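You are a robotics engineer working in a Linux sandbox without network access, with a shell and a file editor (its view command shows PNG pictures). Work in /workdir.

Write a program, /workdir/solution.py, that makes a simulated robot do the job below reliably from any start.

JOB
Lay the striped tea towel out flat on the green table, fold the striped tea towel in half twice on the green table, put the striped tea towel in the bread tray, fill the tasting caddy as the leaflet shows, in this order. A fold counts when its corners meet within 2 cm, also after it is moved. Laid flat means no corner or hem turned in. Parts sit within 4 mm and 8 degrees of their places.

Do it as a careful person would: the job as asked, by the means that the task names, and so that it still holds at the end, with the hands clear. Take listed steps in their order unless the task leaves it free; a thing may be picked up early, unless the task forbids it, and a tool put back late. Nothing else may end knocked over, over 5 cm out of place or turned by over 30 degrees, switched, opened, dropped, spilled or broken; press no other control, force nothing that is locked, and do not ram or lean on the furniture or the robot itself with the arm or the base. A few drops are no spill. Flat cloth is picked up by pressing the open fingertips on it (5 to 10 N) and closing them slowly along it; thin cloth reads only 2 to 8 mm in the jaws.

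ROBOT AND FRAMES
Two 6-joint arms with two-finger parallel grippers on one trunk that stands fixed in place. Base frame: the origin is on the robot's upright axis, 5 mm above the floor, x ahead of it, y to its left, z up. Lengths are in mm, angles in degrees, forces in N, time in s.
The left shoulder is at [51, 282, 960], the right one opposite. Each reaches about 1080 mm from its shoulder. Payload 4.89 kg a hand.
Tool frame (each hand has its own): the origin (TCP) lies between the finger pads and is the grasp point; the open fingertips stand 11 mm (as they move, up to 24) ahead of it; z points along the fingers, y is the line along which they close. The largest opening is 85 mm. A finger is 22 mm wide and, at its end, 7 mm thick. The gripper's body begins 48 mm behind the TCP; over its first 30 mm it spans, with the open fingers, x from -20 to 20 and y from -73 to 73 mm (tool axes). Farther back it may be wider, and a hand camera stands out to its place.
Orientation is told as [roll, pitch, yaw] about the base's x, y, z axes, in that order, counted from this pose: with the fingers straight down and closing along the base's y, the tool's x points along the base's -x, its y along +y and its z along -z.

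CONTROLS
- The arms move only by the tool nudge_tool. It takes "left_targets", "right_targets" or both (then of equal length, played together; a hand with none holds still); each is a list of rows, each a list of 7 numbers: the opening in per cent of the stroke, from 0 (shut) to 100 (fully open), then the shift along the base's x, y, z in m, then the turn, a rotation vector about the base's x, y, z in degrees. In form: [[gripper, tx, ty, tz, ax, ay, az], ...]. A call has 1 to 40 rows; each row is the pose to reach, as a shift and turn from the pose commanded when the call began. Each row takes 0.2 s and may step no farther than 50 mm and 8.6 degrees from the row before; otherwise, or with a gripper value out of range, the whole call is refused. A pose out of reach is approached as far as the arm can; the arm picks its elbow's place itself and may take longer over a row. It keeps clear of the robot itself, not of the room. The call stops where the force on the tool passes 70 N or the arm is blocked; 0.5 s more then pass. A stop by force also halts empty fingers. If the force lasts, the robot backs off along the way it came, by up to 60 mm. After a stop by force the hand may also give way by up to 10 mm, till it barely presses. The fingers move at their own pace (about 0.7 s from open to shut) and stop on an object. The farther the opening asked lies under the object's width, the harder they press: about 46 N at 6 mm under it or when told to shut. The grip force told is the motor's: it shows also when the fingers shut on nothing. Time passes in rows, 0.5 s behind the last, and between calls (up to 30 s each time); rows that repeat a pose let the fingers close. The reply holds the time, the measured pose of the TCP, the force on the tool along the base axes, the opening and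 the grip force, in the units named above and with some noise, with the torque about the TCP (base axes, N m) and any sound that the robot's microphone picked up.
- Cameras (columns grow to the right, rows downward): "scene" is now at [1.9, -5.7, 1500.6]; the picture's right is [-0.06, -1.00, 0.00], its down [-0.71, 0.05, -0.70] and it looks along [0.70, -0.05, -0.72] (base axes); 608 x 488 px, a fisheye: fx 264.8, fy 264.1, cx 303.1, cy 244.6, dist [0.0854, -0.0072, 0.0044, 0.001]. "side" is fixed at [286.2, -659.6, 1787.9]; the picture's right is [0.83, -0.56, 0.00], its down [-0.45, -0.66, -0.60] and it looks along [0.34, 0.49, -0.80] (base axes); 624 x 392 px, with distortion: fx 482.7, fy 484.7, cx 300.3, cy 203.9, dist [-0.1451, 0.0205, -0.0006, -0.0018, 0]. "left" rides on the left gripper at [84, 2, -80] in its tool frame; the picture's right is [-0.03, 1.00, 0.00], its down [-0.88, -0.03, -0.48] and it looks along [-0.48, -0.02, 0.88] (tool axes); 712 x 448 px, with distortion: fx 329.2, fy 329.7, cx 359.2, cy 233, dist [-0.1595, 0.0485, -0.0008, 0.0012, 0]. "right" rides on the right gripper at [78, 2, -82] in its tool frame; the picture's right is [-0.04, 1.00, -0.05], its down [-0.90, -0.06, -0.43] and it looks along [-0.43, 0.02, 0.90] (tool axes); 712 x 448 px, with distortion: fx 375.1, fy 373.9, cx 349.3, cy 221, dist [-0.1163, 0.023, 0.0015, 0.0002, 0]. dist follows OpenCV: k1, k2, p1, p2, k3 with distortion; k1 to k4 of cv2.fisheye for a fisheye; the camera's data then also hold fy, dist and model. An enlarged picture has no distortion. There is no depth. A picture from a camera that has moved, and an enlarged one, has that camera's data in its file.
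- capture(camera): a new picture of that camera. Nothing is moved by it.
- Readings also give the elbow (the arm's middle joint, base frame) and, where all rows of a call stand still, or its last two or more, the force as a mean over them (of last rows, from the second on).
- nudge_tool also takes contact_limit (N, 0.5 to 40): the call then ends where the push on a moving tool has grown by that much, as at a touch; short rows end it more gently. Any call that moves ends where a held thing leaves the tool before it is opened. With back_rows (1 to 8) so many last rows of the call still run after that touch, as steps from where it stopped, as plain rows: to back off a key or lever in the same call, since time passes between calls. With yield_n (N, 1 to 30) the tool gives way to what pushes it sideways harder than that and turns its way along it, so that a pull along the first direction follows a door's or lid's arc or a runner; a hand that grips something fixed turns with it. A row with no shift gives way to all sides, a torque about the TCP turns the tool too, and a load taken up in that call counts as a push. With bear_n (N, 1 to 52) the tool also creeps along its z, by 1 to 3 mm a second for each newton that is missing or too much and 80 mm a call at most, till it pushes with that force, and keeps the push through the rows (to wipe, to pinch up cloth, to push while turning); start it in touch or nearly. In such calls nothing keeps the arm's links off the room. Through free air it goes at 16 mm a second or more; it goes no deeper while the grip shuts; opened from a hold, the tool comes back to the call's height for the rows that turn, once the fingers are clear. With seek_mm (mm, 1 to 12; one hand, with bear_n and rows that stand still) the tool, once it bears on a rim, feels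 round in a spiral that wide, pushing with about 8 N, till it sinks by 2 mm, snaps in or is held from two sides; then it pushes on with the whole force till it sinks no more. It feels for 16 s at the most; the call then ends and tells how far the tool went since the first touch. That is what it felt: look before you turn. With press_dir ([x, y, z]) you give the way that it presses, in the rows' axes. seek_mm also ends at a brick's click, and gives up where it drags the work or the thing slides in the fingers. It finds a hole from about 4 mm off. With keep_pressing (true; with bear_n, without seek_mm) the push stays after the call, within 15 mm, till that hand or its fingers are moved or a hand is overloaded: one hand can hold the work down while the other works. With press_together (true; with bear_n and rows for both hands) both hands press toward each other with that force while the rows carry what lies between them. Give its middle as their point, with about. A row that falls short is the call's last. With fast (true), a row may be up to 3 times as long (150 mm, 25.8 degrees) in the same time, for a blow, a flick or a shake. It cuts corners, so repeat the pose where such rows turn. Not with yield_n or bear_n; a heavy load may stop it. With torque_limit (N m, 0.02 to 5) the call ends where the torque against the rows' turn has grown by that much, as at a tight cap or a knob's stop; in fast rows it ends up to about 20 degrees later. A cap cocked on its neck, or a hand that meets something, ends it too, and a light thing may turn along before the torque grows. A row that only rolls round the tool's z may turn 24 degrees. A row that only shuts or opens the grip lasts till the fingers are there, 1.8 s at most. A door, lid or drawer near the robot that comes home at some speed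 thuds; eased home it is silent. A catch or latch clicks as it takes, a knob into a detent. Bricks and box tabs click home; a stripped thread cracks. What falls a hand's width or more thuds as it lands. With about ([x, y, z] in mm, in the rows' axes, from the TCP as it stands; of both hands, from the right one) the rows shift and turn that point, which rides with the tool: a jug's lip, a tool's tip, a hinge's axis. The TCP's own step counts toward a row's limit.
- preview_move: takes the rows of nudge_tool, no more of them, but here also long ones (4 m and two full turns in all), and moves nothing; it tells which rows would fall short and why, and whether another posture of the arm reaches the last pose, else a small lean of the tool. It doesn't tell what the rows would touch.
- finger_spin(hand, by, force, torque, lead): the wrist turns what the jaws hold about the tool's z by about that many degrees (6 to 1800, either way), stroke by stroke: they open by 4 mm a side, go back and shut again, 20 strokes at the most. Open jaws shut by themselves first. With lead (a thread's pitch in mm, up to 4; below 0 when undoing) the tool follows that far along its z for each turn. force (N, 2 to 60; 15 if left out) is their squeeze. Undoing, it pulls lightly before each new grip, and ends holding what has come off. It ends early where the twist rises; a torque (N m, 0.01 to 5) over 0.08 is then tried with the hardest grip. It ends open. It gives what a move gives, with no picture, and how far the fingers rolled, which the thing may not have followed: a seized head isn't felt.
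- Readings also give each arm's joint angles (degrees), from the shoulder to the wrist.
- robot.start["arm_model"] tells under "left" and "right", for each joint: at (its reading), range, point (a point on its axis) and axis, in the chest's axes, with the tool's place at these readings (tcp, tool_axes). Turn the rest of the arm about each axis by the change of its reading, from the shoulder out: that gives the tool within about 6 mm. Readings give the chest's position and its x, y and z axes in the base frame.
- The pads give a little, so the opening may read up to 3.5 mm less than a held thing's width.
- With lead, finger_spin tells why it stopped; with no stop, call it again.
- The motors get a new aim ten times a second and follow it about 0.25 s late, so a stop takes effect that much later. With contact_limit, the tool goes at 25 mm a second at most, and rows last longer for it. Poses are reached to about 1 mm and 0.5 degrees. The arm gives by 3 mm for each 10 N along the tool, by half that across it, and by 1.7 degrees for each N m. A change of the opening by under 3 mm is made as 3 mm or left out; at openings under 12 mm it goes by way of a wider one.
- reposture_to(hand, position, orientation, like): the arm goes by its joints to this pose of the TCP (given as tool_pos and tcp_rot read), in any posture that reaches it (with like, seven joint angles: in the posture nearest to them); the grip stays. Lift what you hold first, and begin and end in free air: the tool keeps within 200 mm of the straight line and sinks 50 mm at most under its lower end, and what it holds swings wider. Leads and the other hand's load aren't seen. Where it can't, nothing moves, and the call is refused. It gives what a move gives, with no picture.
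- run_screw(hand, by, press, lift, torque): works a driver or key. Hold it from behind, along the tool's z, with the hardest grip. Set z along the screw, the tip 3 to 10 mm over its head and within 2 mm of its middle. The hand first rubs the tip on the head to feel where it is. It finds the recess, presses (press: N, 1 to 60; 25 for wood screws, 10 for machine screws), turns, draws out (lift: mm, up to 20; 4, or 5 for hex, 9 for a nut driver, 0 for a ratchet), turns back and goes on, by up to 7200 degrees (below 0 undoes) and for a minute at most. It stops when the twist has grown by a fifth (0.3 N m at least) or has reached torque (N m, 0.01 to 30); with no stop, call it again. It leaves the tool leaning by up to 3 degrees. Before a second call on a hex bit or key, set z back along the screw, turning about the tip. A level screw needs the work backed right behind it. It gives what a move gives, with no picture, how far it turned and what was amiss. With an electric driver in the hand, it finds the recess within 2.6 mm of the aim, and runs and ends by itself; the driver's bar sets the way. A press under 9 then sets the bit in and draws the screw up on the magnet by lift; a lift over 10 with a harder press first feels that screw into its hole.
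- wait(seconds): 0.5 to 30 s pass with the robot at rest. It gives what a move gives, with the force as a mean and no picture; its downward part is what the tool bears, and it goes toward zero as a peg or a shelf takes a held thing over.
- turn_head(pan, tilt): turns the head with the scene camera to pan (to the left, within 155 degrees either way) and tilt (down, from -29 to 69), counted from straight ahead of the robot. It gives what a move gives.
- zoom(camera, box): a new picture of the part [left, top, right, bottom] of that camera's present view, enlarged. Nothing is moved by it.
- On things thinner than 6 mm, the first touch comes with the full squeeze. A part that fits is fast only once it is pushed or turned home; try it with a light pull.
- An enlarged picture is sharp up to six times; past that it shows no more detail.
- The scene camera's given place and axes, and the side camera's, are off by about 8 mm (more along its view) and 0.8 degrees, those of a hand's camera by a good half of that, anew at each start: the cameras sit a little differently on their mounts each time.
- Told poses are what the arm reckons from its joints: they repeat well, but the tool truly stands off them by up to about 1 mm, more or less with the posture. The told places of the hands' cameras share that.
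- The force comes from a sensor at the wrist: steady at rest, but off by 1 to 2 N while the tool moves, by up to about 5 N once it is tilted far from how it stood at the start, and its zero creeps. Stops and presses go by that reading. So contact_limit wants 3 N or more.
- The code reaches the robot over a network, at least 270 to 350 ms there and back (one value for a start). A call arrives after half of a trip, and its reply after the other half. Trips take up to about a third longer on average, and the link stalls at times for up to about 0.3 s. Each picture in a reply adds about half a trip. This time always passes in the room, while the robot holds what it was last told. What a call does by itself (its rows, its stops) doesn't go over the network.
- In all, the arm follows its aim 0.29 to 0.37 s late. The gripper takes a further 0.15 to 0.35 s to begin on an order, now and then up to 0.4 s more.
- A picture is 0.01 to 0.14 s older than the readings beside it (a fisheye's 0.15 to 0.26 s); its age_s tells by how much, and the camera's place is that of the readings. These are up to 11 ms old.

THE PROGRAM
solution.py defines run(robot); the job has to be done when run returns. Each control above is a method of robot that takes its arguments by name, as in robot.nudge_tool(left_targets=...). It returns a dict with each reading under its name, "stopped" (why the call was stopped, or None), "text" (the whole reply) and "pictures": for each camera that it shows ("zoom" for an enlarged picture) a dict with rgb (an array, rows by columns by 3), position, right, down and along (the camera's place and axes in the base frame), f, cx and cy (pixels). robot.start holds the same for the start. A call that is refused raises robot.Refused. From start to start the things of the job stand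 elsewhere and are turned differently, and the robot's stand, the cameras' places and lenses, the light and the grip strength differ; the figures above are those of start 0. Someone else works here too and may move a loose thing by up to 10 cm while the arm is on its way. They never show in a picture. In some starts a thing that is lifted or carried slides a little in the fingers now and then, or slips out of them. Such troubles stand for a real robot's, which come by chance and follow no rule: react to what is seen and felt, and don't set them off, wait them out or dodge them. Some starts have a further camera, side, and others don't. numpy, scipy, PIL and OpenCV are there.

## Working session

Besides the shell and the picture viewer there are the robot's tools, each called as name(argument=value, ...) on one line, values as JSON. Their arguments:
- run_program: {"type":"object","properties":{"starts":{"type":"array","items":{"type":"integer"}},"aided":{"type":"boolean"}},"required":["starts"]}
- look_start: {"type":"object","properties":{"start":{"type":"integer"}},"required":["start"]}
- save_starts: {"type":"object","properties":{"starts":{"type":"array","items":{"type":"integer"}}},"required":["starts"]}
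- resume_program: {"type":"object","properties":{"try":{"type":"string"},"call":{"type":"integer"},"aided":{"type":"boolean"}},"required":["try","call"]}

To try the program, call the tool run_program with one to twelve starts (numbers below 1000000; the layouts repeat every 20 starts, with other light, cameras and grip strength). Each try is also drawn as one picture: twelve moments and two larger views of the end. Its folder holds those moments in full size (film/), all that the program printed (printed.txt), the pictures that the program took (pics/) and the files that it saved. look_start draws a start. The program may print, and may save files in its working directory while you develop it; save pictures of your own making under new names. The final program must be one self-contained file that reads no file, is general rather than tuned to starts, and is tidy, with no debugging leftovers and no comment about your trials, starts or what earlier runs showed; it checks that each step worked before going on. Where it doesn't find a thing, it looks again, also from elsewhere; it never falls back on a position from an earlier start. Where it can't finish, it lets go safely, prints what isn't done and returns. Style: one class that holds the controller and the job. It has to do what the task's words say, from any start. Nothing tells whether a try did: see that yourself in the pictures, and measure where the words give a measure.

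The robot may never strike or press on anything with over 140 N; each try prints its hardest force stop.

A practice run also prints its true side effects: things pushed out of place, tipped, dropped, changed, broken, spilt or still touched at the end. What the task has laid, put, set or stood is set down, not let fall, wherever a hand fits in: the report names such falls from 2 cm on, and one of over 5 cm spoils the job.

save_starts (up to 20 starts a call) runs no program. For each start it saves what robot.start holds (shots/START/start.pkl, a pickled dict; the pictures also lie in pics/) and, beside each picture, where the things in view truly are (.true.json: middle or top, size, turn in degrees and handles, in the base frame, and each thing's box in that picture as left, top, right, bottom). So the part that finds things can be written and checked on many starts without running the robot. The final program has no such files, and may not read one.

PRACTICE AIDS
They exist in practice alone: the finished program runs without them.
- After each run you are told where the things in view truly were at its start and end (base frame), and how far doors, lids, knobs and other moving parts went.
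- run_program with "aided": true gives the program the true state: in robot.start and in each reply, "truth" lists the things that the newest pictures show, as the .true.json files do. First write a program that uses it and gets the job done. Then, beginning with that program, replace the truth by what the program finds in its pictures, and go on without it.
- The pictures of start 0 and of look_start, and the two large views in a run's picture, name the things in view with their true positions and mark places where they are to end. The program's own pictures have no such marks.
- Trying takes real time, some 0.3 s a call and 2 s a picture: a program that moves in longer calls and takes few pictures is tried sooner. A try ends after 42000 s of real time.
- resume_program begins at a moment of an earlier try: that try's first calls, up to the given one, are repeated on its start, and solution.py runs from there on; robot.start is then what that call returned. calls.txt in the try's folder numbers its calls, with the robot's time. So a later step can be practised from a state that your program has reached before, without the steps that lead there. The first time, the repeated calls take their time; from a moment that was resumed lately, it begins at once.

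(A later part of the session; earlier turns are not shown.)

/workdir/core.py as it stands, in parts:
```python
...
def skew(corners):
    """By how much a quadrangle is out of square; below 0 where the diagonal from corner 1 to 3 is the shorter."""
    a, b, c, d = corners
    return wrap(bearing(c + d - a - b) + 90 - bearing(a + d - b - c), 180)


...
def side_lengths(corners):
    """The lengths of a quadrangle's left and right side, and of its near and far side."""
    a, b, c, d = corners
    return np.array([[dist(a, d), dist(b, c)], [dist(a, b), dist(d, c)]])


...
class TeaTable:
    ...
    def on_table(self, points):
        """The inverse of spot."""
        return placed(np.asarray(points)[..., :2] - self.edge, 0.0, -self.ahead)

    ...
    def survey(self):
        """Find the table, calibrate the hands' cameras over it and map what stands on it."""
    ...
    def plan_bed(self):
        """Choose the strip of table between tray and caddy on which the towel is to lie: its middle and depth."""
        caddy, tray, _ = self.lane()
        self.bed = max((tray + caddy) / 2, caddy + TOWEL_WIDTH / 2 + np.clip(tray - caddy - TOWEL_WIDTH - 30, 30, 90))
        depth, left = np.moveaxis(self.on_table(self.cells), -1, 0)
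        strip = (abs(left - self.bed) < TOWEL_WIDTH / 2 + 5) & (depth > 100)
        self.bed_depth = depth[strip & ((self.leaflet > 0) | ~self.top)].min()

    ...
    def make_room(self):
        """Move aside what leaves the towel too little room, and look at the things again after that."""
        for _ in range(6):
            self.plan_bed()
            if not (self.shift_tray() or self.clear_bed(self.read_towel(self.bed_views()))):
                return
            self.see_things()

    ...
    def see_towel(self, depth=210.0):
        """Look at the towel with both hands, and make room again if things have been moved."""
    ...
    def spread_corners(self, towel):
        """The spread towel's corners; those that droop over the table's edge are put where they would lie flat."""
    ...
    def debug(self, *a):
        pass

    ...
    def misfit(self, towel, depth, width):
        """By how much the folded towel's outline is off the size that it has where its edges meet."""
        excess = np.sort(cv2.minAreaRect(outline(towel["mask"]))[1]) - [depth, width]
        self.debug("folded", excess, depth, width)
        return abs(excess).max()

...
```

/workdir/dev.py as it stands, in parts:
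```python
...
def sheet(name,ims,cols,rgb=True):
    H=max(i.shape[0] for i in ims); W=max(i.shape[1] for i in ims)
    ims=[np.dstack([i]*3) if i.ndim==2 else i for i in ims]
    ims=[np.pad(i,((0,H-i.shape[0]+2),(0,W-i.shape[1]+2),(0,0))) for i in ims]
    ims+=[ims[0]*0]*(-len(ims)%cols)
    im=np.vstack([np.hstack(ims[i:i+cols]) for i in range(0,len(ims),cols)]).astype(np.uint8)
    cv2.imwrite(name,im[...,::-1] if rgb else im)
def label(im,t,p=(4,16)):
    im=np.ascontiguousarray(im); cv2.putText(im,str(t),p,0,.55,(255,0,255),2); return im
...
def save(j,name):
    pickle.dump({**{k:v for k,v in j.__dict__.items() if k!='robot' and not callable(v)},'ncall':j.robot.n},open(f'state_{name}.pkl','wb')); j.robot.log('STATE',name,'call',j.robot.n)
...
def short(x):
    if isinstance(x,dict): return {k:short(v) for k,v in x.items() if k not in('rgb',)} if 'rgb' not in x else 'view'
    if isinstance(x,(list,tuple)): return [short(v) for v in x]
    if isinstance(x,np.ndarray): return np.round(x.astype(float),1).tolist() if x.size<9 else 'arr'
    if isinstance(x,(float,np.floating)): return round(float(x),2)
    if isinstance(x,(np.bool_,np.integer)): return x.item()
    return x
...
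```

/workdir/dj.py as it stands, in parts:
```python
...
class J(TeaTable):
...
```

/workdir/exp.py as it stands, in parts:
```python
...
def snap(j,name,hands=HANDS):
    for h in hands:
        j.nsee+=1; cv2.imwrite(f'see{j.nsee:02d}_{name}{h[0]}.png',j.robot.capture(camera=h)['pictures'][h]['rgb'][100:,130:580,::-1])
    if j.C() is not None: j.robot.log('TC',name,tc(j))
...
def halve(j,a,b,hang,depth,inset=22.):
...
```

```bash
cd /workdir && cat src/m_motion.py; cat src/d_towel.py
```

```text
class TeaTable:
    """The controller of both arms and the job."""

    def __init__(self, robot):
        self.robot = robot
        self.state = dict(robot.start)
        self.aim = {hand: self.pose(hand) for hand in HANDS}
        self.opening = {hand: min(self.gap(hand), 85.0) for hand in HANDS}
        self.arm = {hand: self.measure_arm(hand) for hand in HANDS}
        self.mount = {camera: np.zeros(6) for camera in (*HANDS, "scene")}
        self.cells = grid((400, -800), (1350, 850), CELL)
        self.top = np.ones(self.cells.shape[:2], bool)
        self.floor = 750.0
        self.scale = 1.0
        self.parts, self.fumbled = [], None
        self.edge = self.ahead = self.breadth = self.leaflet = None
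        self.tray = self.caddy = self.bed = self.bed_depth = None
        self.tray_leeway = 38.0
        self.done = self.misses = 0
        self.facing = dict.fromkeys(HANDS, 0.0)

    # ------------------------------------------------------------ arms

    def pose(self, hand):
        axes = Rotation.from_euler("xyz", self.state[hand + "_tcp_rot"], degrees=True).as_matrix()
        return np.array(self.state[hand + "_tool_pos"], float), axes @ FINGERS_DOWN

    def gap(self, hand):
        return float(self.state[hand + "_finger_gap"])

    def force(self, hand):
        return np.array(self.state[hand + "_wrist_force"], float)

    def measure_arm(self, hand):
        """The arm's link lengths and the place of its camera."""
        model = self.robot.start["arm_model"][hand]
        point, axis = np.array(model["point"]), np.array(model["axis"])
        upper, lower = (np.linalg.norm(np.cross(point[a] - point[b], axis[1])) for a, b in ((1, 3), (3, 4)))
        position, axes = self.pose(hand)
        camera = self.robot.start["pictures"][hand]
        return {"base": point[0] + self.state["chest position"], "upper": upper, "lower": lower,
                "offset": (point[5] - point[0]) @ axis[1],
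                "wrist": abs((point[6] - point[5]) @ axis[5]),
                "tool": abs((point[5] - model["tcp"]) @ axis[6]),
                "camera": (np.array(camera["position"]) - 14 * np.array(camera["along"]) - position) @ axes}

    def play(self, rows, **options):
        """Send rows of (position, axes, opening) for one or both hands; tell whether they ran to the end."""
        count = len(next(iter(rows.values())))
        for first in range(0, max(count - 1, 1), 39):
            batch = {hand: rows[hand][first:first + 40] for hand in rows}
            targets = {hand + "_targets": [[float(np.clip(opening / 0.85, 0, 100)),
                                            *((position - self.aim[hand][0]) / 1000).tolist(),
                                            *turn_between(self.aim[hand][1], axes).tolist()]
                                           for position, axes, opening in batch[hand]] for hand in batch}
            self.state.update(self.robot.nudge_tool(**targets, **options))
            short = False
            for hand in batch:
                position, axes, self.opening[hand] = batch[hand][-1]
                reached, reached_axes = self.pose(hand)
                off = max(dist(position, reached) / 2.5, np.linalg.norm(turn_between(axes, reached_axes)) / 1.5)
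                short |= off > 2 and "bear_n" not in options
                share = 1.0 if off > 1 or self.state["stopped"] else 0.3
                self.aim[hand] = (position + share * (reached - position),
                                  turn(share * turn_between(axes, reached_axes)) @ axes)
            if short or self.state["stopped"]:
                return False
        return True

    def move(self, paths, speed=220.0, settle=0, **options):
        """Lead hands together through equally many (position, axes, opening) waypoints; None keeps a value."""
        rows = {hand: [] for hand in paths}
        last = {hand: (*self.aim[hand], self.opening[hand]) for hand in paths}
        for waypoints in zip(*paths.values()):
            goal = {hand: tuple(old if new is None else new for old, new in zip(last[hand], waypoint))
                    for hand, waypoint in zip(paths, waypoints)}
            spin = {hand: turn_between(last[hand][1], goal[hand][1]) for hand in paths}
            count = int(max(max(dist(goal[hand][0], last[hand][0]) / (0.2 * speed),
                                np.linalg.norm(spin[hand]) / 7.5) for hand in paths)) + 1
            for hand in paths:
                shift = goal[hand][0] - last[hand][0]
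                rows[hand] += [(last[hand][0] + shift * k / count, turn(spin[hand] * k / count) @ last[hand][1],
                                goal[hand][2]) for k in range(1, count + 1)]
            last = goal
        return self.play({hand: rows[hand] + rows[hand][-1:] * settle for hand in rows}, **options)

    def wrist_joints(self, hand, position, axes):
        """The three wrist joints' places at a tool pose, from the tool inward."""
        arm = self.arm[hand]
        last = position - arm["tool"] * axes[:, 2]
        out = (last - arm["base"])[:2]
        swing = np.degrees(np.arcsin(np.clip(arm["offset"] / np.linalg.norm(out), -1, 1)))
        normal = at(across(heading(bearing(out) - swing)), 0.0)
        middle = last - arm["wrist"] * unit(np.cross(axes[:, 2], normal))
        return last, middle, middle - arm["offset"] * normal

    def slack(self, hand, position, axes):
        """How much farther the arm could stretch at a tool pose."""
        arm = self.arm[hand]
        return arm["upper"] + arm["lower"] - dist(self.wrist_joints(hand, position, axes)[2], arm["base"])

    def outward(self, hand, place):
        """The bearing of a place from the arm's base."""
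        return bearing(place[:2] - self.arm[hand]["base"][:2])

    def balls(self, hand, position, axes, opening):
        """Hand, wrist and the end of the forearm at a tool pose, as balls (x, y, z, radius)."""
        arm = self.arm[hand]
        tool = np.vstack([finger_balls(opening), [*arm["camera"], 27],
                          [(0, 0, -z, r) for z, r in ((75, 36), (115, 55), (160, 42), (200, 42), (248, 48))]])
        last, middle, first = self.wrist_joints(hand, position, axes)
        span = min(dist(first, arm["base"]), arm["upper"] + arm["lower"])
        inward = unit(arm["base"] - first)
        cosine = (span ** 2 + arm["lower"] ** 2 - arm["upper"] ** 2) / (2 * span * arm["lower"])
        forearm = cosine * inward + np.sqrt(max(1 - cosine ** 2, 0)) * unit(UP - inward[2] * inward)
        wrist = [(last + middle) / 2, middle, (middle + first) / 2, *(first + k * forearm for k in (0, 70, 140, 210))]
        return np.vstack([np.c_[position + tool[:, :3] @ axes.T, tool[:, 3]], np.c_[wrist, np.full(len(wrist), 50.0)]])

    def fingertips(self, place, height, axes, opening):
        """The waypoint that has the fingertips' lowest edge at this height over a place on the table."""
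        overhang = 11 * abs(axes[2, 0]) + (opening / 2 + 7) * abs(axes[2, 1])
        return at(place, self.floor + height + overhang) - tip_reach(opening) * axes[:, 2], axes, opening

    def travel(self, goals, height=130.0, **options):
        """Bring hands to waypoints by way of a height over the table, turning each wrist within its range."""
        paths = {}
        spins = {hand: self.wrist_yaw(hand, *goal[:2]) - self.wrist_yaw(hand, *self.aim[hand])
                 for hand, goal in goals.items()}
        shares = np.linspace(0, 1, 3 + int(max(map(abs, spins.values())) / 23))
        for hand, (position, axes, opening) in goals.items():
            start, start_axes = self.aim[hand]
            lifted, over = (at(p, max(p[2], self.floor + height)) for p in (start, position))
            tilt = turn_between(start_axes, turn(-spins[hand] * UP) @ axes)
            paths[hand] = []
            for share in shares:
                between = turn(share * spins[hand] * UP) @ turn(share * tilt) @ start_axes
                point = lifted + share * (over - lifted)
                while self.slack(hand, point, between) < 6:
                    point = point + 4 * unit(self.arm[hand]["base"] - point) * [1, 1, 0.2]
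                paths[hand].append((point, between, opening if share else None))
            paths[hand].append((position, None, None))
        return self.move(paths, **options) and self.arrived(goals)

    def arrived(self, goals):
        return all(dist(self.pose(hand)[0], goal[0]) < 4 for hand, goal in goals.items())

    def rest(self, hand):
        """A waypoint out of the way of the other arm and of the head's view."""
        return self.arm[hand]["base"] + [420, SIDE[hand] * 110, 110], attitude(), 85.0

    def retire(self, hand):
        if dist(self.aim[hand][0], self.rest(hand)[0]) > 20:
            self.travel({hand: self.rest(hand)})

    def look(self, camera, around=None):
        """A new view with the table's shade; with base-frame points given, one that is enlarged on them."""
        view = self.tinted(self.unmasked(camera, self.robot.capture(camera=camera)["pictures"][camera]))
        if around is None:
            return view
        pixels = np.clip(project(view, around), 0, view["rgb"].shape[1::-1])
        box = np.r_[np.floor(pixels.min(axis=0)), np.ceil(pixels.max(axis=0))].astype(int)
        if min(box[2:] - box[:2]) < 20:
            return view
        return self.tinted(self.unmasked(camera, self.robot.zoom(camera=camera, box=box.tolist())["pictures"]["zoom"]))

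    def unmasked(self, camera, picture, stance=None):
        """The view of a picture, without the parts that the camera's own fingers and the other arm hide."""
        view = make_view(picture, self.mount[camera])
        if camera in HANDS:
            stance = stance or self.stance()
            position, axes, opening = stance[camera]
            view["hidden"] = np.zeros(view["rgb"].shape[:2], np.uint8)
            half, tip = opening / 2, tip_reach(opening)
            finger = [(14, half - 3, tip + 3), (14, half + 12, tip + 3), (15, half - 3, tip - 40), (16, half + 24, tip - 40)]
            links = finger[2:] + [(22, 5, -50), (22, 76, -50), (20, half + 35, tip - 48)]
            bodies = [np.array([(a * x, side * y, z) for x, y, z in shape for a in (1, -1)]) @ axes.T + position
                      for shape, side in itertools.product((finger, links), (1, -1))]
            sphere = np.vstack([np.roll(at(ring(16), 0.0), k, axis=1) for k in range(3)])
            bodies += [ball[:3] + 1.15 * ball[3] * sphere for ball in self.balls(OTHER[camera], *stance[OTHER[camera]])]
            for pixels in (project(view, body) for body in bodies):
                if (pixels[:, 0] > -1e3).sum() > 2:
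                    cv2.fillConvexPoly(view["hidden"], cv2.convexHull(pixels[pixels[:, 0] > -1e3].astype(np.int32)), 1)
        return view

    def wrist_yaw(self, hand, position, axes):
        """The tool's yaw, counted without a jump over the range of the arm's last joint."""
        straight = self.straight(hand, position, axes)
        return straight + wrap(bearing([axes[1, 1] - axes[0, 0], -axes[1, 0] - axes[0, 1]]) - straight)

    def straight(self, hand, position, axes):
        """The yaw at which the arm's last joint is in the middle of its range."""
        return self.outward(hand, self.wrist_joints(hand, position, axes)[2])

    def stance(self):
        """Both hands' poses and openings."""
        return {hand: (*self.pose(hand), self.gap(hand)) for hand in HANDS}


# ---------------------------------------------------------------- the towel in pictures

TOWEL_LENGTH, TOWEL_WIDTH = 415.0, 285.0
TOWEL_SHAPE = 1.405  # length by width of its outline, at any size
STRIPE_PITCH, STRIPE_WIDTH = 47.5, 13.0
NAP = 5.0         # height of the cloth's face over the table
PINCH = 40.0      # opening from which the fingers gather cloth
HIGH = 450.0      # height at which the towel hangs free from two hands
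WIDEST = 405.0    # span that leaves a diagonal just slack
OVERHANG = 26.0   # how far a hem is slid over the table's edge to be gripped
TIP_OVERHANGS = (35.0, 45.0, 65.0, 85.0)  # the same for a corner, at first and after each miss
EDGE_LEAN = 48.0  # lean of the hand that grips it there
PACKET_GRIP = 0.35  # the folded towel is carried off its middle, or its loose corners would flop over
PRESS = {"bear_n": 10, "press_dir": [0, 0, -1]}


def tips(mask):
    """The convex points of an outline in a 1 mm map, as (point, bearing into the cloth, angle)."""
    line = ndimage.gaussian_filter1d(outline(mask), 1.5, axis=0, mode="wrap")
    back, on = (np.roll(line, shift, axis=0) - line for shift in (20, -20))
    first, second = (np.degrees(np.arctan2(v[:, 1], v[:, 0])) for v in (back, on))
    angle = (second - first) % 360
    peaks = np.flatnonzero((angle == ndimage.minimum_filter1d(angle, 25, mode="wrap")) & (angle < 168))
    return [(line[k], first[k] + angle[k] / 2, angle[k]) for k in peaks]


def match_corner(cloth, red, point, inward):
    """How well a tip looks like a true corner, with stripes along one hem, and the bearing of its short hem."""
    along, over = np.meshgrid(np.arange(-10.0, 38, 4), np.arange(-11.0, 58, 2))
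    inside = (along > 0) & (over > 0)
    nearness = np.exp(-np.hypot(along, over) / 45)
    apexes = point + grid((-4, -4), (5, 5), 2).reshape(-1, 2)
    matches = []
    for red_hem, side, swing in itertools.product((True, False), (1, -1), range(-24, 25, 6)):
        stripe = inside & ((over if red_hem else -over) % STRIPE_PITCH < STRIPE_WIDTH)
        long, short = inward + swing - side * 45, inward + swing + side * 45
        spots = apexes[:, None] + (along[..., None] * heading(long) + over[..., None] * heading(short)).reshape(-1, 2)
        has_cloth, has_red = (cv2.remap(image, spots.astype(np.float32), None, cv2.INTER_LINEAR) for image in (cloth, red))
        likeness = 1.0
        for region, seen in ((along < 0, 1 - has_cloth), (over < 0, 1 - has_cloth), (stripe, has_red),
                             (inside & ~stripe, has_cloth * (1 - has_red))):
            weights = (region * nearness).ravel()
            likeness = likeness * (seen @ weights) / weights.sum()
        matches.append((float(likeness.max()), short))
    return max(matches)


def quadrangle(mask):
    """The corners of the four straight lines that an outline follows best."""
    line = outline(mask)
    corners = cv2.boxPoints(cv2.minAreaRect(line)).astype(float)
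    for _ in range(2):
        sides = []
        for a, b in zip(corners, np.roll(corners, -1, axis=0)):
            along, off = placed(line - a, 0.0, -bearing(b - a)).T
            near = line[(abs(along / dist(a, b) - 0.5) < 0.45) & (abs(off) < 40)]
            sides.append(cv2.fitLine(near if len(near) > 5 else np.float32([a, b]), cv2.DIST_L1, 0, 0.01, 0.001)[:, 0])
        normals = [np.array([across(side[:2]) for side in pair]) for pair in zip(np.roll(sides, 1, axis=0), sides)]
        corners = np.array([np.linalg.lstsq(n, [n[0] @ a[2:], n[1] @ b[2:]], rcond=None)[0]
                            for n, a, b in zip(normals, np.roll(sides, 1, axis=0), sides)], float)
    return np.clip(corners, 0, len(mask))


def hem_point(towel, inside, direction):
    """Where a straight way from a point inside leaves the cloth."""
    line, cloth = along_line(towel, "mask", inside, inside + 300 * direction)
    return line[np.argmax(cloth < 0.5)]


def skew(corners):
    """By how much a quadrangle is out of square; below 0 where the diagonal from corner 1 to 3 is the shorter."""
    a, b, c, d = corners
    return wrap(bearing(c + d - a - b) + 90 - bearing(a + d - b - c), 180)


def read_tips(mask, red, low):
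    """The tips of the towel's outline, each with the bearings of the cloth behind it and of its short hem."""
    cloth, found = np.argwhere(mask)[:, ::-1], []
    for point, inward, angle in tips(mask):
        likeness, short = match_corner(mask.astype(np.float32), red, point, inward)
        behind = cloth[np.linalg.norm(cloth - point, axis=1) < 55].mean(axis=0)
        found.append({"point": low + point, "inward": bearing(behind - point), "angle": angle,
                      "likeness": likeness, "short": short})
    return found


def stripe_hull(mask, red, depth):
    """The cloth before the table's edge, which is told from the floor by its stripes only."""
    stripes = ndimage.binary_propagation(red & mask & (depth < 30), mask=red & (depth < 30))
    hull = np.zeros(mask.shape, np.uint8)
    if (stripes & (depth < 0)).any():
        cv2.fillConvexPoly(hull, cv2.convexHull(np.int32(np.argwhere(stripes)[:, ::-1])), 1)
    return (hull > 0) & (depth < 5)


def cloth_points(towel, margin=0):
    """The points of the table that the towel covers, so far inside its outline."""
    return towel["low"] + np.argwhere(shrink(towel["mask"], margin))[:, ::-1]


def along_line(towel, layer, start, end):
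    """The points of a line, and what one of the towel's maps holds there."""
    line = np.linspace(start, end, int(dist(start, end)) + 2)
    return line, cv2.remap(towel[layer].astype(np.float32), np.float32([line - towel["low"]]), None, cv2.INTER_LINEAR)[0]


def side_lengths(corners):
    """The lengths of a quadrangle's left and right side, and of its near and far side."""
    a, b, c, d = corners
    return np.array([[dist(a, d), dist(b, c)], [dist(a, b), dist(d, c)]])


def with_hems(corners):
    """A quadrangle's corners, each with the directions of its short and its long hem."""
    return [(corner, unit(corners[k ^ 1] - corner), unit(corners[3 - k] - corner)) for k, corner in enumerate(corners)]
```

```bash
cd /workdir && cat > pmap.py <<'EOF'
import sys,glob,os
def pmap(run):
    calls=[int(l.split()[0]) for l in open(f'runs/{run}/calls.txt') if l.split()[-1] in('capture','zoom')]
    pics=sorted(int(os.path.basename(f).split('_')[0]) for f in glob.glob(f'runs/{run}/pics/*.png'))
    pics=[p for p in pics if p>0]
    assert len(pics)==len(calls),(len(pics),len(calls))
    return dict(zip(pics,calls))
if __name__=='__main__':
    m=pmap(sys.argv[1]); print({int(p):m[int(p)] for p in sys.argv[2:]})
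EOF
python3 pmap.py 066_start99 641 874 876 885 960 1154 1156 1166; cat dev.py
```

```text
{641: 580, 874: 806, 876: 808, 885: 817, 960: 890, 1154: 1081, 1156: 1083, 1166: 1092}
"""development helpers: recorder, loader"""
import pickle,glob,json,time,os,sys,cv2,numpy as np
def load_core():
    ns={}
    for f in sorted(glob.glob('/workdir/src/*.py')): pass
    src=''.join(open(f).read() for f in sorted(glob.glob('/workdir/src/*.py')))
    open('/workdir/core.py','w').write(src)
class Rec:
    def __init__(s,robot):
        s._r=robot; s.start=dict(robot.start); s.Refused=robot.Refused; s.n=0; s.t0=time.time()
        if 'arm_model' not in s.start: s.start['arm_model']=pickle.load(open('/workdir/shots/0/start.pkl','rb'))['arm_model']
        s.truth=s.start.get('truth'); s.f=open('log.txt','a'); s.npic=0
        if 'left_tool_pos' not in s.start: s.start.update(robot.wait(seconds=0.5)); s.n+=1
        if not all(h in s.start.get('pictures',{}) for h in ('left','right')):
            s.start['pictures']={h:robot.capture(camera=h)['pictures'][h] for h in ('left','right')}; s.n+=2
    def log(s,*a):
        with np.printoptions(precision=1,suppress=True,linewidth=200): print(*a,file=s.f,flush=True)
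    def thing(s,name): return [t for t in s.truth if name in t['name']]
    def __getattr__(s,name):
        def call(**kw):
            t=time.time(); r=getattr(s._r,name)(**kw); s.n+=1
            if r.get('truth'): s.truth=r['truth']
            m=f"#{s.n} {name} t={r.get('clock')} real={time.time()-s.t0:.0f}"
            if name=='nudge_tool':
                for h in ('left','right'):
                    if h+'_targets' in kw: m+=f" {h[0].upper()}[{len(kw[h+'_targets'])}] {r[h+'_tool_pos']} {[round(x) for x in r[h+'_tcp_rot']]} F{r[h+'_wrist_force']} g{r[h+'_finger_gap']}"
                m+=' '+str({k:v for k,v in kw.items() if 'targets' not in k} or '')
                if r['stopped']: m+=' STOP '+r['stopped'][:90]
                extra=[l for l in r['text'].split('\n') if not l.startswith(('left_','right_','clock','chest','head','left joints','right joints')) and l.strip() and l not in (r['stopped'] or '')]
                if extra and not r['stopped']: m+=' TXT '+' | '.join(extra)[:200]
            elif name in('capture','zoom'):
                m+=f" {kw['camera']} pic{s.npic}"; s.npic+=1
                if r.get('truth') and s.thing('towel'): T=s.thing('towel')[0]; m+=f" TRUE {np.array(T['own_corners']).astype(int).tolist()} open {T['lies_open']} top {T['top_z']}"
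            s.log(m)
            with open('replies.pkl','ab') as f: pickle.dump((name,kw,{**r,'pictures':{c:{**p,'rgb':cv2.imencode('.png',p['rgb'],[cv2.IMWRITE_PNG_COMPRESSION,1])[1]} for c,p in r.get('pictures',{}).items()}}),f)
            return r
        return call
def pics(run):
    out=[]
    for f in sorted(glob.glob(run+'/pics/*.png'),key=lambda f:int(os.path.basename(f).split('_')[0])):
        if os.path.basename(f).startswith('000'): continue
        out.append(f)
    return out
def pic(f):
    p=json.load(open(f[:-4]+'.json')); p['rgb']=cv2.imread(f)[...,::-1].copy(); return p
def replies(run):
    out=[]
    with open(run+'/replies.pkl','rb') as f:
        while True:
            try: out.append(pickle.load(f))
            except EOFError: return out
def sheet(name,ims,cols,rgb=True):
    H=max(i.shape[0] for i in ims); W=max(i.shape[1] for i in ims)
    ims=[np.dstack([i]*3) if i.ndim==2 else i for i in ims]
    ims=[np.pad(i,((0,H-i.shape[0]+2),(0,W-i.shape[1]+2),(0,0))) for i in ims]
    ims+=[ims[0]*0]*(-len(ims)%cols)
    im=np.vstack([np.hstack(ims[i:i+cols]) for i in range(0,len(ims),cols)]).astype(np.uint8)
    cv2.imwrite(name,im[...,::-1] if rgb else im)
def label(im,t,p=(4,16)):
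    im=np.ascontiguousarray(im); cv2.putText(im,str(t),p,0,.55,(255,0,255),2); return im
def offline(cls=None):
    import core,types
    st=pickle.load(open('/workdir/shots/0/start.pkl','rb'))
    return (cls or core.TeaTable)(types.SimpleNamespace(start=st,log=lambda *a:None))
def sub(f,a,b,n=1):
    p=glob.glob(f'/workdir/src/{f}*.py')[0]; s=open(p).read(); assert s.count(a)>=1 and (n==0 or s.count(a)==n),(f,a,s.count(a)); open(p,'w').write(s.replace(a,b)); load_core()
def redef(f,code):
    """replace (or append) the functions given in code in src file f"""
    import re
    p=glob.glob(f'/workdir/src/{f}*.py')[0]; s=open(p).read()
    ind=re.search(r'^( *)def ',code,re.M).group(1)
    for part in re.split(rf'^(?={ind}def )',code,flags=re.M):
        if not part.strip(): continue
        name=re.match(r' *def (\w+)',part).group(1); part=part.rstrip('\n')+'\n'
        m=re.search(rf'^{ind}def {name}\(.*\n(?:\n*{ind}    .*\n)*',s,re.M)
        s=s[:m.start()]+part+s[m.end():] if m else s+('\n' if ind else '\n\n')+part
    open(p,'w').write(s); load_core()
def undef(f,*names):
    import re
    p=glob.glob(f'/workdir/src/{f}*.py')[0]; s=open(p).read()
    for name in names:
        m=re.search(rf'(?<=\n)\n+^( {{0,4}})def {name}\(.*\n(?:\n*\1    .*\n)*',s,re.M); s=s[:m.start()]+s[m.end():]
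    open(p,'w').write(s); load_core()

def decode(r): return {**r,'pictures':{c:{**p,'rgb':cv2.imdecode(p['rgb'],1)} for c,p in r['pictures'].items()}}
def save(j,name):
    pickle.dump({**{k:v for k,v in j.__dict__.items() if k!='robot' and not callable(v)},'ncall':j.robot.n},open(f'state_{name}.pkl','wb')); j.robot.log('STATE',name,'call',j.robot.n)
def restore(j,run,name,live=True):
    d=pickle.load(open(f'/workdir/runs/{run}/state_{name}.pkl','rb'))
    if live: j.robot.n+=d['ncall']
    j.__dict__.update(d); return j
def startno(): return int(os.getcwd().split('start')[-1].split('_')[0])
def trace(cls,*names):
    for n in names:
        def w(self,*a,_f=getattr(cls,n),_n=n,**k):
            t=time.process_time(); r=_f(self,*a,**k); self.robot.log('>>',_n,str(short(a))[:420],'=',short(r),f'cpu {time.process_time()-t:.1f}'); return r
        setattr(cls,n,w)
def short(x):
    if isinstance(x,dict): return {k:short(v) for k,v in x.items() if k not in('rgb',)} if 'rgb' not in x else 'view'
    if isinstance(x,(list,tuple)): return [short(v) for v in x]
    if isinstance(x,np.ndarray): return np.round(x.astype(float),1).tolist() if x.size<9 else 'arr'
    if isinstance(x,(float,np.floating)): return round(float(x),2)
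    if isinstance(x,(np.bool_,np.integer)): return x.item()
    return x
if __name__=='__main__': load_core()
```

```bash
cd /workdir && cp -r src src_066 && cat > solution.py <<'EOF'
import sys; sys.path.insert(0,"/workdir")
from exp import *
class K(J):
    def carry_line(s,holds,*st,**o):
        r=super().carry_line(holds,*st,**o); snap(s,'line'); s.film=('line',); s.debug('line'); return r
    def pinch(s,holds,op):
        s.robot.log('HOLDS',short(holds),[s.on_table(h) for h in holds.values()])
        r=super().pinch(holds,op); snap(s,'pinch'); return r
def run(robot):
    r=Rec(robot); r.n+=806; j=K(r)
    j.survey(); j.plan_bed(); r.log('BED',j.bed,j.bed_depth,j.floor)
    t=j.see_towel(); Q=j.spread_corners(t); r.log('Q',j.on_table(Q),skew(Q))
    length,width=side_lengths(Q).mean(axis=1)
    j.halve(t); t=j.see_towel(130.); j.misfit(t,length/2,width)
EOF
```

```text
(no output)
```

resume_program(try="066_start99", call=806, aided=true)

```text
start 99: the program crashed; ended at 2466 s after 45 calls; force stops 0; side effects: none; picture: runs/067_start99/film.png
truly, at the start (base frame, mm): striped tea towel middle [780.0, 21.0, 757.0], its own corners [[863.0, 33.0, 755.0], [838.0, 64.0, 759.0], [640.0, -31.0, 735.0], [763.0, 54.0, 753.0]], 18% lying open; green table top [881.0, 33.0, 734.0], turned -90.0 degrees; bread tray top [883.0, 256.0, 740.0], turned -110.0 degrees; strawberry jam jar middle [925.0, -302.0, 755.0], turned 150.0 degrees; spoon pot middle [652.0, -252.0, 757.0], turned -173.0 degrees; marmalade jar middle [918.0, -116.0, 755.0], turned -145.0 degrees; spoon pot middle [677.0, -339.0, 757.0], turned -153.0 degrees; blueberry jam jar middle [960.0, -225.0, 755.0], turned 166.0 degrees; spoon pot middle [769.0,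 -141.0, 757.0], turned 175.0 degrees; bread tray middle [883.0, 256.0, 750.0], turned -110.0 degrees; plain mini bagel middle [693.0, -472.0, 746.0], turned -113.0 degrees; tasting caddy middle [823.0, -301.0, 745.0], turned -108.0 degrees
truly, at the end (base frame, mm): striped tea towel middle [791.0, -14.0, 736.0], its own corners [[988.0, 117.0, 756.0], [995.0, -148.0, 736.0], [583.0, -153.0, 735.0], [594.0, 131.0, 735.0]], 92% lying open; green table top [881.0, 33.0, 734.0], turned -90.0 degrees; bread tray top [887.0, 287.0, 740.0], turned -111.0 degrees; strawberry jam jar middle [925.0, -302.0, 755.0], turned 150.0 degrees; spoon pot middle [652.0, -252.0, 757.0], turned -173.0 degrees; marmalade jar middle [919.0, -377.0, 755.0], turned 159.0 degrees; spoon pot middle [677.0, -339.0, 757.0], turned -153.0 degrees; blueberry jam jar middle [716.0, -283.0, 755.0], turned 176.0 degrees; spoon pot middle [619.0, -363.0, 757.0], turned 160.0 degrees; bread tray middle [887.0, 287.0, 750.0], turned -111.0 degrees; folded yellow t-shirt middle [831.0, 652.0, 783.0]; folded yellow t-shirt middle [837.0, 651.0, 763.0]; folded yellow t-shirt middle [831.0, 657.0, 744.0]
Traceback (most recent call last):
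  File "solution.py", line 11, in run
    j.survey(); j.plan_bed(); r.log('BED',j.bed,j.bed_depth,j.floor)
    ~~~~~~~~^^
  File "/workdir/dev.py", line 96, in w
    t=time.process_time(); r=_f(self,*a,**k); self.robot.log('>>',_n,str(short(a))[:420],'=',short(r),f'cpu {time.process_time()-t:.1f}'); return r
                             ~~^^^^^^^^^^^^^
  File "/workdir/core.py", line 891, in survey
    self.map_table([self.tinted(self.unmasked(*shot, stance)) for shot, stance in zip(shots, stances)])
    ~~~~~~~~~~~~~~^^^^^^^^^^^^^^^^^^^^^^^^^^^^^^^^^^^^^^^^^^^^^^^^^^^^^^^^^^^^^^^^^^^^^^^^^^^^^^^^^^^^^
  File "/workdir/core.py", line 919, in map_table
    self.see_things()
    ~~~~~~~~~~~~~~~^^
  File "/workdir/dev.py", line 96, in w
    t=time.process_time(); r=_f(self,*a,**k); self.robot.log('>>',_n,str(short(a))[:420],'=',short(r),f'cpu {time.process_time()-t:.1f}'); return r
                             ~~^^^^^^^^^^^^^
  File "/workdir/core.py", line 950, in see_things
    raise Trouble("the caddy or the tray was not found")
core.Trouble: the caddy or the tray was not found
```

```bash
cd /workdir && cp solution.py s99.py && cat > solution.py <<'EOF'
import sys; sys.path.insert(0,"/workdir")
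from exp import *
def run(robot):
    r=Rec(robot); j=J(r)
    j.survey(); j.make_room(); save(j,'room'); r.log('BED',j.bed,j.bed_depth,j.floor,j.mount,j.edge,j.ahead)
EOF
```

```text
(no output)
```

run_program(starts=[99], aided=true)

```text
start 99: the program ran to its end; ended at 217 s after 92 calls; force stops 0; side effects: none; picture: runs/068_start99/film.png
truly, at the start (base frame, mm): striped tea towel middle [780.0, 21.0, 757.0], its own corners [[863.0, 33.0, 755.0], [838.0, 64.0, 759.0], [640.0, -31.0, 735.0], [763.0, 54.0, 753.0]], 18% lying open; green table top [881.0, 33.0, 734.0], turned -90.0 degrees; bread tray top [883.0, 256.0, 740.0], turned -110.0 degrees; strawberry jam jar middle [925.0, -302.0, 755.0], turned 150.0 degrees; spoon pot middle [652.0, -252.0, 757.0], turned -173.0 degrees; marmalade jar middle [918.0, -116.0, 755.0], turned -145.0 degrees; spoon pot middle [677.0, -339.0, 757.0], turned -153.0 degrees; blueberry jam jar middle [960.0, -225.0, 755.0], turned 166.0 degrees; spoon pot middle [769.0, -141.0, 757.0], turned 175.0 degrees; bread tray middle [883.0, 256.0, 750.0], turned -110.0 degrees; plain mini bagel middle [693.0, -472.0, 746.0], turned -113.0 degrees; tasting caddy middle [823.0, -301.0, 745.0], turned -108.0 degrees
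truly, at the end (base frame, mm): striped tea towel middle [780.0, 21.0, 757.0], its own corners [[863.0, 33.0, 755.0], [838.0, 64.0, 759.0], [640.0, -31.0, 735.0], [763.0, 54.0, 753.0]], 18% lying open; green table top [881.0, 33.0, 734.0], turned -90.0 degrees; bread tray top [887.0, 289.0, 740.0], turned -111.0 degrees; strawberry jam jar middle [925.0, -302.0, 755.0], turned 150.0 degrees; spoon pot middle [641.0, -285.0, 757.0], turned -176.0 degrees; marmalade jar middle [918.0, -376.0, 755.0], turned 159.0 degrees; spoon pot middle [677.0, -339.0, 757.0], turned -153.0 degrees; blueberry jam jar middle [719.0, -277.0, 755.0], turned 166.0 degrees; spoon pot middle [618.0, -363.0, 757.0], turned 159.0 degrees; tasting caddy middle [823.0, -301.0, 745.0], turned -108.0 degrees; bread tray middle [887.0, 289.0, 750.0], turned -111.0 degrees; leaflet middle [1101.0, -180.0, 870.0], turned -90.0 degrees
```

```bash
cd /workdir && grep BED runs/068_start99/log.txt; sed -i "s/    r=Rec(robot); r.n+=806; j=K(r)/    r,j=resume(robot,'068_start99','room',806,K)/; s/j.survey(); j.plan_bed(); /j.things_moved=lambda v:False; /" s99.py && cp s99.py solution.py && cat solution.py
```

```text
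BED -52.55010228811989 430.7889541061929 734.405 {'left': array([-1.1,  4.1, -5.8,  0.5,  0.3, -0.4]), 'right': array([-0.9, -1.8, -5.2, -0.3,  0.8, -0.3]), 'scene': array([0., 0., 0., 0., 0., 0.])} [575.   37.3] -0.6666581141183912
import sys; sys.path.insert(0,"/workdir")
from exp import *
class K(J):
    def carry_line(s,holds,*st,**o):
        r=super().carry_line(holds,*st,**o); snap(s,'line'); s.film=('line',); s.debug('line'); return r
    def pinch(s,holds,op):
        s.robot.log('HOLDS',short(holds),[s.on_table(h) for h in holds.values()])
        r=super().pinch(holds,op); snap(s,'pinch'); return r
def run(robot):
    r,j=resume(robot,'068_start99','room',806,K)
    j.things_moved=lambda v:False; r.log('BED',j.bed,j.bed_depth,j.floor)
    t=j.see_towel(); Q=j.spread_corners(t); r.log('Q',j.on_table(Q),skew(Q))
    length,width=side_lengths(Q).mean(axis=1)
    j.halve(t); t=j.see_towel(130.); j.misfit(t,length/2,width)
```

resume_program(try="066_start99", call=806, aided=true)

```text
start 99: the program ran to its end; ended at 2426 s after 29 calls; force stops 0; side effects: none; picture: runs/069_start99/film.png
truly, at the start (base frame, mm): striped tea towel middle [780.0, 21.0, 757.0], its own corners [[863.0, 33.0, 755.0], [838.0, 64.0, 759.0], [640.0, -31.0, 735.0], [763.0, 54.0, 753.0]], 18% lying open; green table top [881.0, 33.0, 734.0], turned -90.0 degrees; bread tray top [883.0, 256.0, 740.0], turned -110.0 degrees; strawberry jam jar middle [925.0, -302.0, 755.0], turned 150.0 degrees; spoon pot middle [652.0, -252.0, 757.0], turned -173.0 degrees; marmalade jar middle [918.0, -116.0, 755.0], turned -145.0 degrees; spoon pot middle [677.0, -339.0, 757.0], turned -153.0 degrees; blueberry jam jar middle [960.0, -225.0, 755.0], turned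 166.0 degrees; spoon pot middle [769.0, -141.0, 757.0], turned 175.0 degrees; bread tray middle [883.0, 256.0, 750.0], turned -110.0 degrees; plain mini bagel middle [693.0, -472.0, 746.0], turned -113.0 degrees; tasting caddy middle [823.0, -301.0, 745.0], turned -108.0 degrees
truly, at the end (base frame, mm): striped tea towel middle [710.0, -15.0, 737.0], its own corners [[612.0, 133.0, 735.0], [606.0, -152.0, 735.0], [610.0, -153.0, 737.0], [633.0, 132.0, 739.0]], 49% lying open; green table top [881.0, 33.0, 734.0], turned -90.0 degrees; bread tray top [887.0, 287.0, 740.0], turned -111.0 degrees; strawberry jam jar middle [925.0, -302.0, 755.0], turned 150.0 degrees; spoon pot middle [652.0, -252.0, 757.0], turned -173.0 degrees; marmalade jar middle [919.0, -377.0, 755.0], turned 159.0 degrees; spoon pot middle [677.0, -339.0, 757.0], turned -153.0 degrees; blueberry jam jar middle [716.0, -283.0, 755.0], turned 176.0 degrees; spoon pot middle [619.0, -363.0, 757.0], turned 160.0 degrees; tasting caddy middle [823.0, -301.0, 745.0], turned -108.0 degrees; bread tray middle [887.0, 287.0, 750.0], turned -111.0 degrees
```

```bash
cd /workdir && grep -v "capture\|STATE\|zoom" runs/069_start99/log.txt | cut -c1-330; python3 - <<'EOF'
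from dev import *
fs=sorted(glob.glob('runs/069_start99/see*.png')); 
ims=[label(cv2.resize(cv2.imread(f),(400,330)),os.path.basename(f)) for f in fs]
sheet('v/a.png',ims,4,False)
EOF
```

```text
BED -52.55010228811989 430.7889541061929 734.405
#809 nudge_tool t=2374.6 real=4 L[6] [790.1, 82.8, 1045.2] [0, 0, -91] F[0.0, -0.4, -2.3] g14.1 R[6] [778.7, -121.7, 1044.1] [0, 0, 89] F[-0.9, 0.8, 0.0] g14.1 
TC top [[412, 85, 22], [422, -180, 2], [10, -190, 1], [18, 94, 1]] [0.92, 756.0]
Q [[  18.5   92.7]
 [   2.9 -192.6]
 [ 416.4 -186.1]
 [ 411.2   90.8]] 1.4011110193152092
#812 nudge_tool t=2378.7 real=9 L[7] [780.5, 139.5, 882.1] [0, 0, -92] F[0.1, -0.9, -1.4] g40.0 R[7] [772.8, -167.7, 882.3] [0, 0, 88] F[-0.7, 0.7, -0.3] g40.0 
HOLDS {'left': [790.3, 104.5, 0.0, -91.7, -0.0, -0.0], 'right': [783.1, -132.5, 0.0, 88.3, 0.0, 0.0]} [array([214.5,  69.7]), array([ 210. , -167.3])]
#814 nudge_tool t=2381.4 real=12 L[6] [790.9, 104.2, 770.2] [0, 0, -92] F[-0.7, -0.7, -0.5] g40.0 R[6] [783.1, -132.7, 770.4] [0, 0, 88] F[0.0, 0.5, -0.4] g40.0 
#815 nudge_tool t=2396.1 real=58 L[13] [791.2, 104.0, 760.1] [0, 0, -92] F[-0.6, -0.4, 10.4] g1.9 R[13] [784.5, -132.1, 759.6] [0, 0, 88] F[-0.2, 1.0, 10.0] g1.9 {'bear_n': 10, 'press_dir': [0, 0, -1]}
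>> pinch [{'left': [790.3, 104.5, 0.0, -91.7, -0.0, -0.0], 'right': [783.1, -132.5, 0.0, 88.3, 0.0, 0.0]}, 40.0] = True cpu 0.0
TC pinch [[401, 98, 16], [405, -181, 2], [27, -193, 1], [42, 97, 1]]
DBG pinched [[1.9, 1.9]]
#818 nudge_tool t=2401.7 real=86 L[17] [789.3, 104.4, 998.4] [0, 0, -92] F[0.0, -0.4, -0.8] g1.9 R[17] [782.0, -132.8, 999.1] [1, 0, 89] F[-0.8, 0.5, -0.9] g1.9 
TC line [[237, 97, 53], [220, -179, 48], [210, -185, 50], [201, 98, 66]]
DBG line []
TC line [[239, 97, 54], [220, -179, 48], [210, -185, 50], [202, 98, 66]]
DBG up []
#823 nudge_tool t=2409.5 real=124 L[23] [531.1, 104.2, 829.0] [0, 0, -91] F[-1.1, -1.2, -1.2] g1.9 R[23] [527.4, -133.5, 828.3] [0, 0, 89] F[-0.1, 0.6, -0.4] g1.9 
TC line [[-22, 94, -116], [-28, -181, -123], [-40, -187, -120], [-57, 96, -103]]
DBG line []
TC line [[-21, 95, -115], [-28, -181, -123], [-39, -187, -120], [-56, 96, -103]]
#827 nudge_tool t=2416.1 real=161 L[19] [812.8, 101.9, 764.2] [-24, -4, -90] F[-0.3, -0.9, -1.3] g1.9 R[19] [810.1, -138.1, 764.1] [27, -2, 89] F[-1.5, -1.4, -0.4] g1.9 
TC line [[36, 96, 1], [33, -189, 1], [37, -190, 3], [57, 95, 5]]
DBG line []
TC line [[36, 96, 1], [33, -189, 1], [37, -190, 3], [57, 95, 5]]
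#831 nudge_tool t=2419.2 real=179 L[3] [811.6, 101.9, 768.5] [-24, -4, -90] F[-0.6, -1.5, -1.2] g21.8 R[3] [809.9, -138.1, 768.3] [27, -2, 89] F[-0.6, -0.7, -0.8] g21.8 
#832 nudge_tool t=2421.7 real=184 L[7] [834.1, 106.8, 857.3] [-17, -6, -90] F[-0.5, -1.3, -1.2] g21.8 R[7] [833.6, -141.5, 857.9] [20, -5, 88] F[-0.2, -1.5, -0.5] g21.8 
>> halve [{'low': [484.4, -348.1], 'mask': 'arr', 'red': 'arr', 'parallax': 'arr', 'views': ['view', 'view'], 'tips': [{'point': [575.6, -148.9], 'inward': 37.63, 'angle': 102.04, 'likeness': 0.45, 'short': 78.16}, {'point': [575.0, -111.9], 'inward': 6.85, 'angle': 152.38, 'likeness': 0.18, 'short': 70.17}, {'point': [574.6, -8
#833 nudge_tool t=2424.7 real=187 L[10] [709.5, 84.8, 1045.8] [0, 0, -90] F[0.5, -0.5, -1.5] g14.1 R[10] [698.8, -120.0, 1044.1] [0, 0, 89] F[-1.0, 0.9, -0.2] g14.1 
TC top [[36, 96, 1], [33, -189, 1], [37, -190, 3], [57, 95, 5]] [0.49, 756.0]
DBG folded [[12.3, 12.3], 201.57, 281.28]
```

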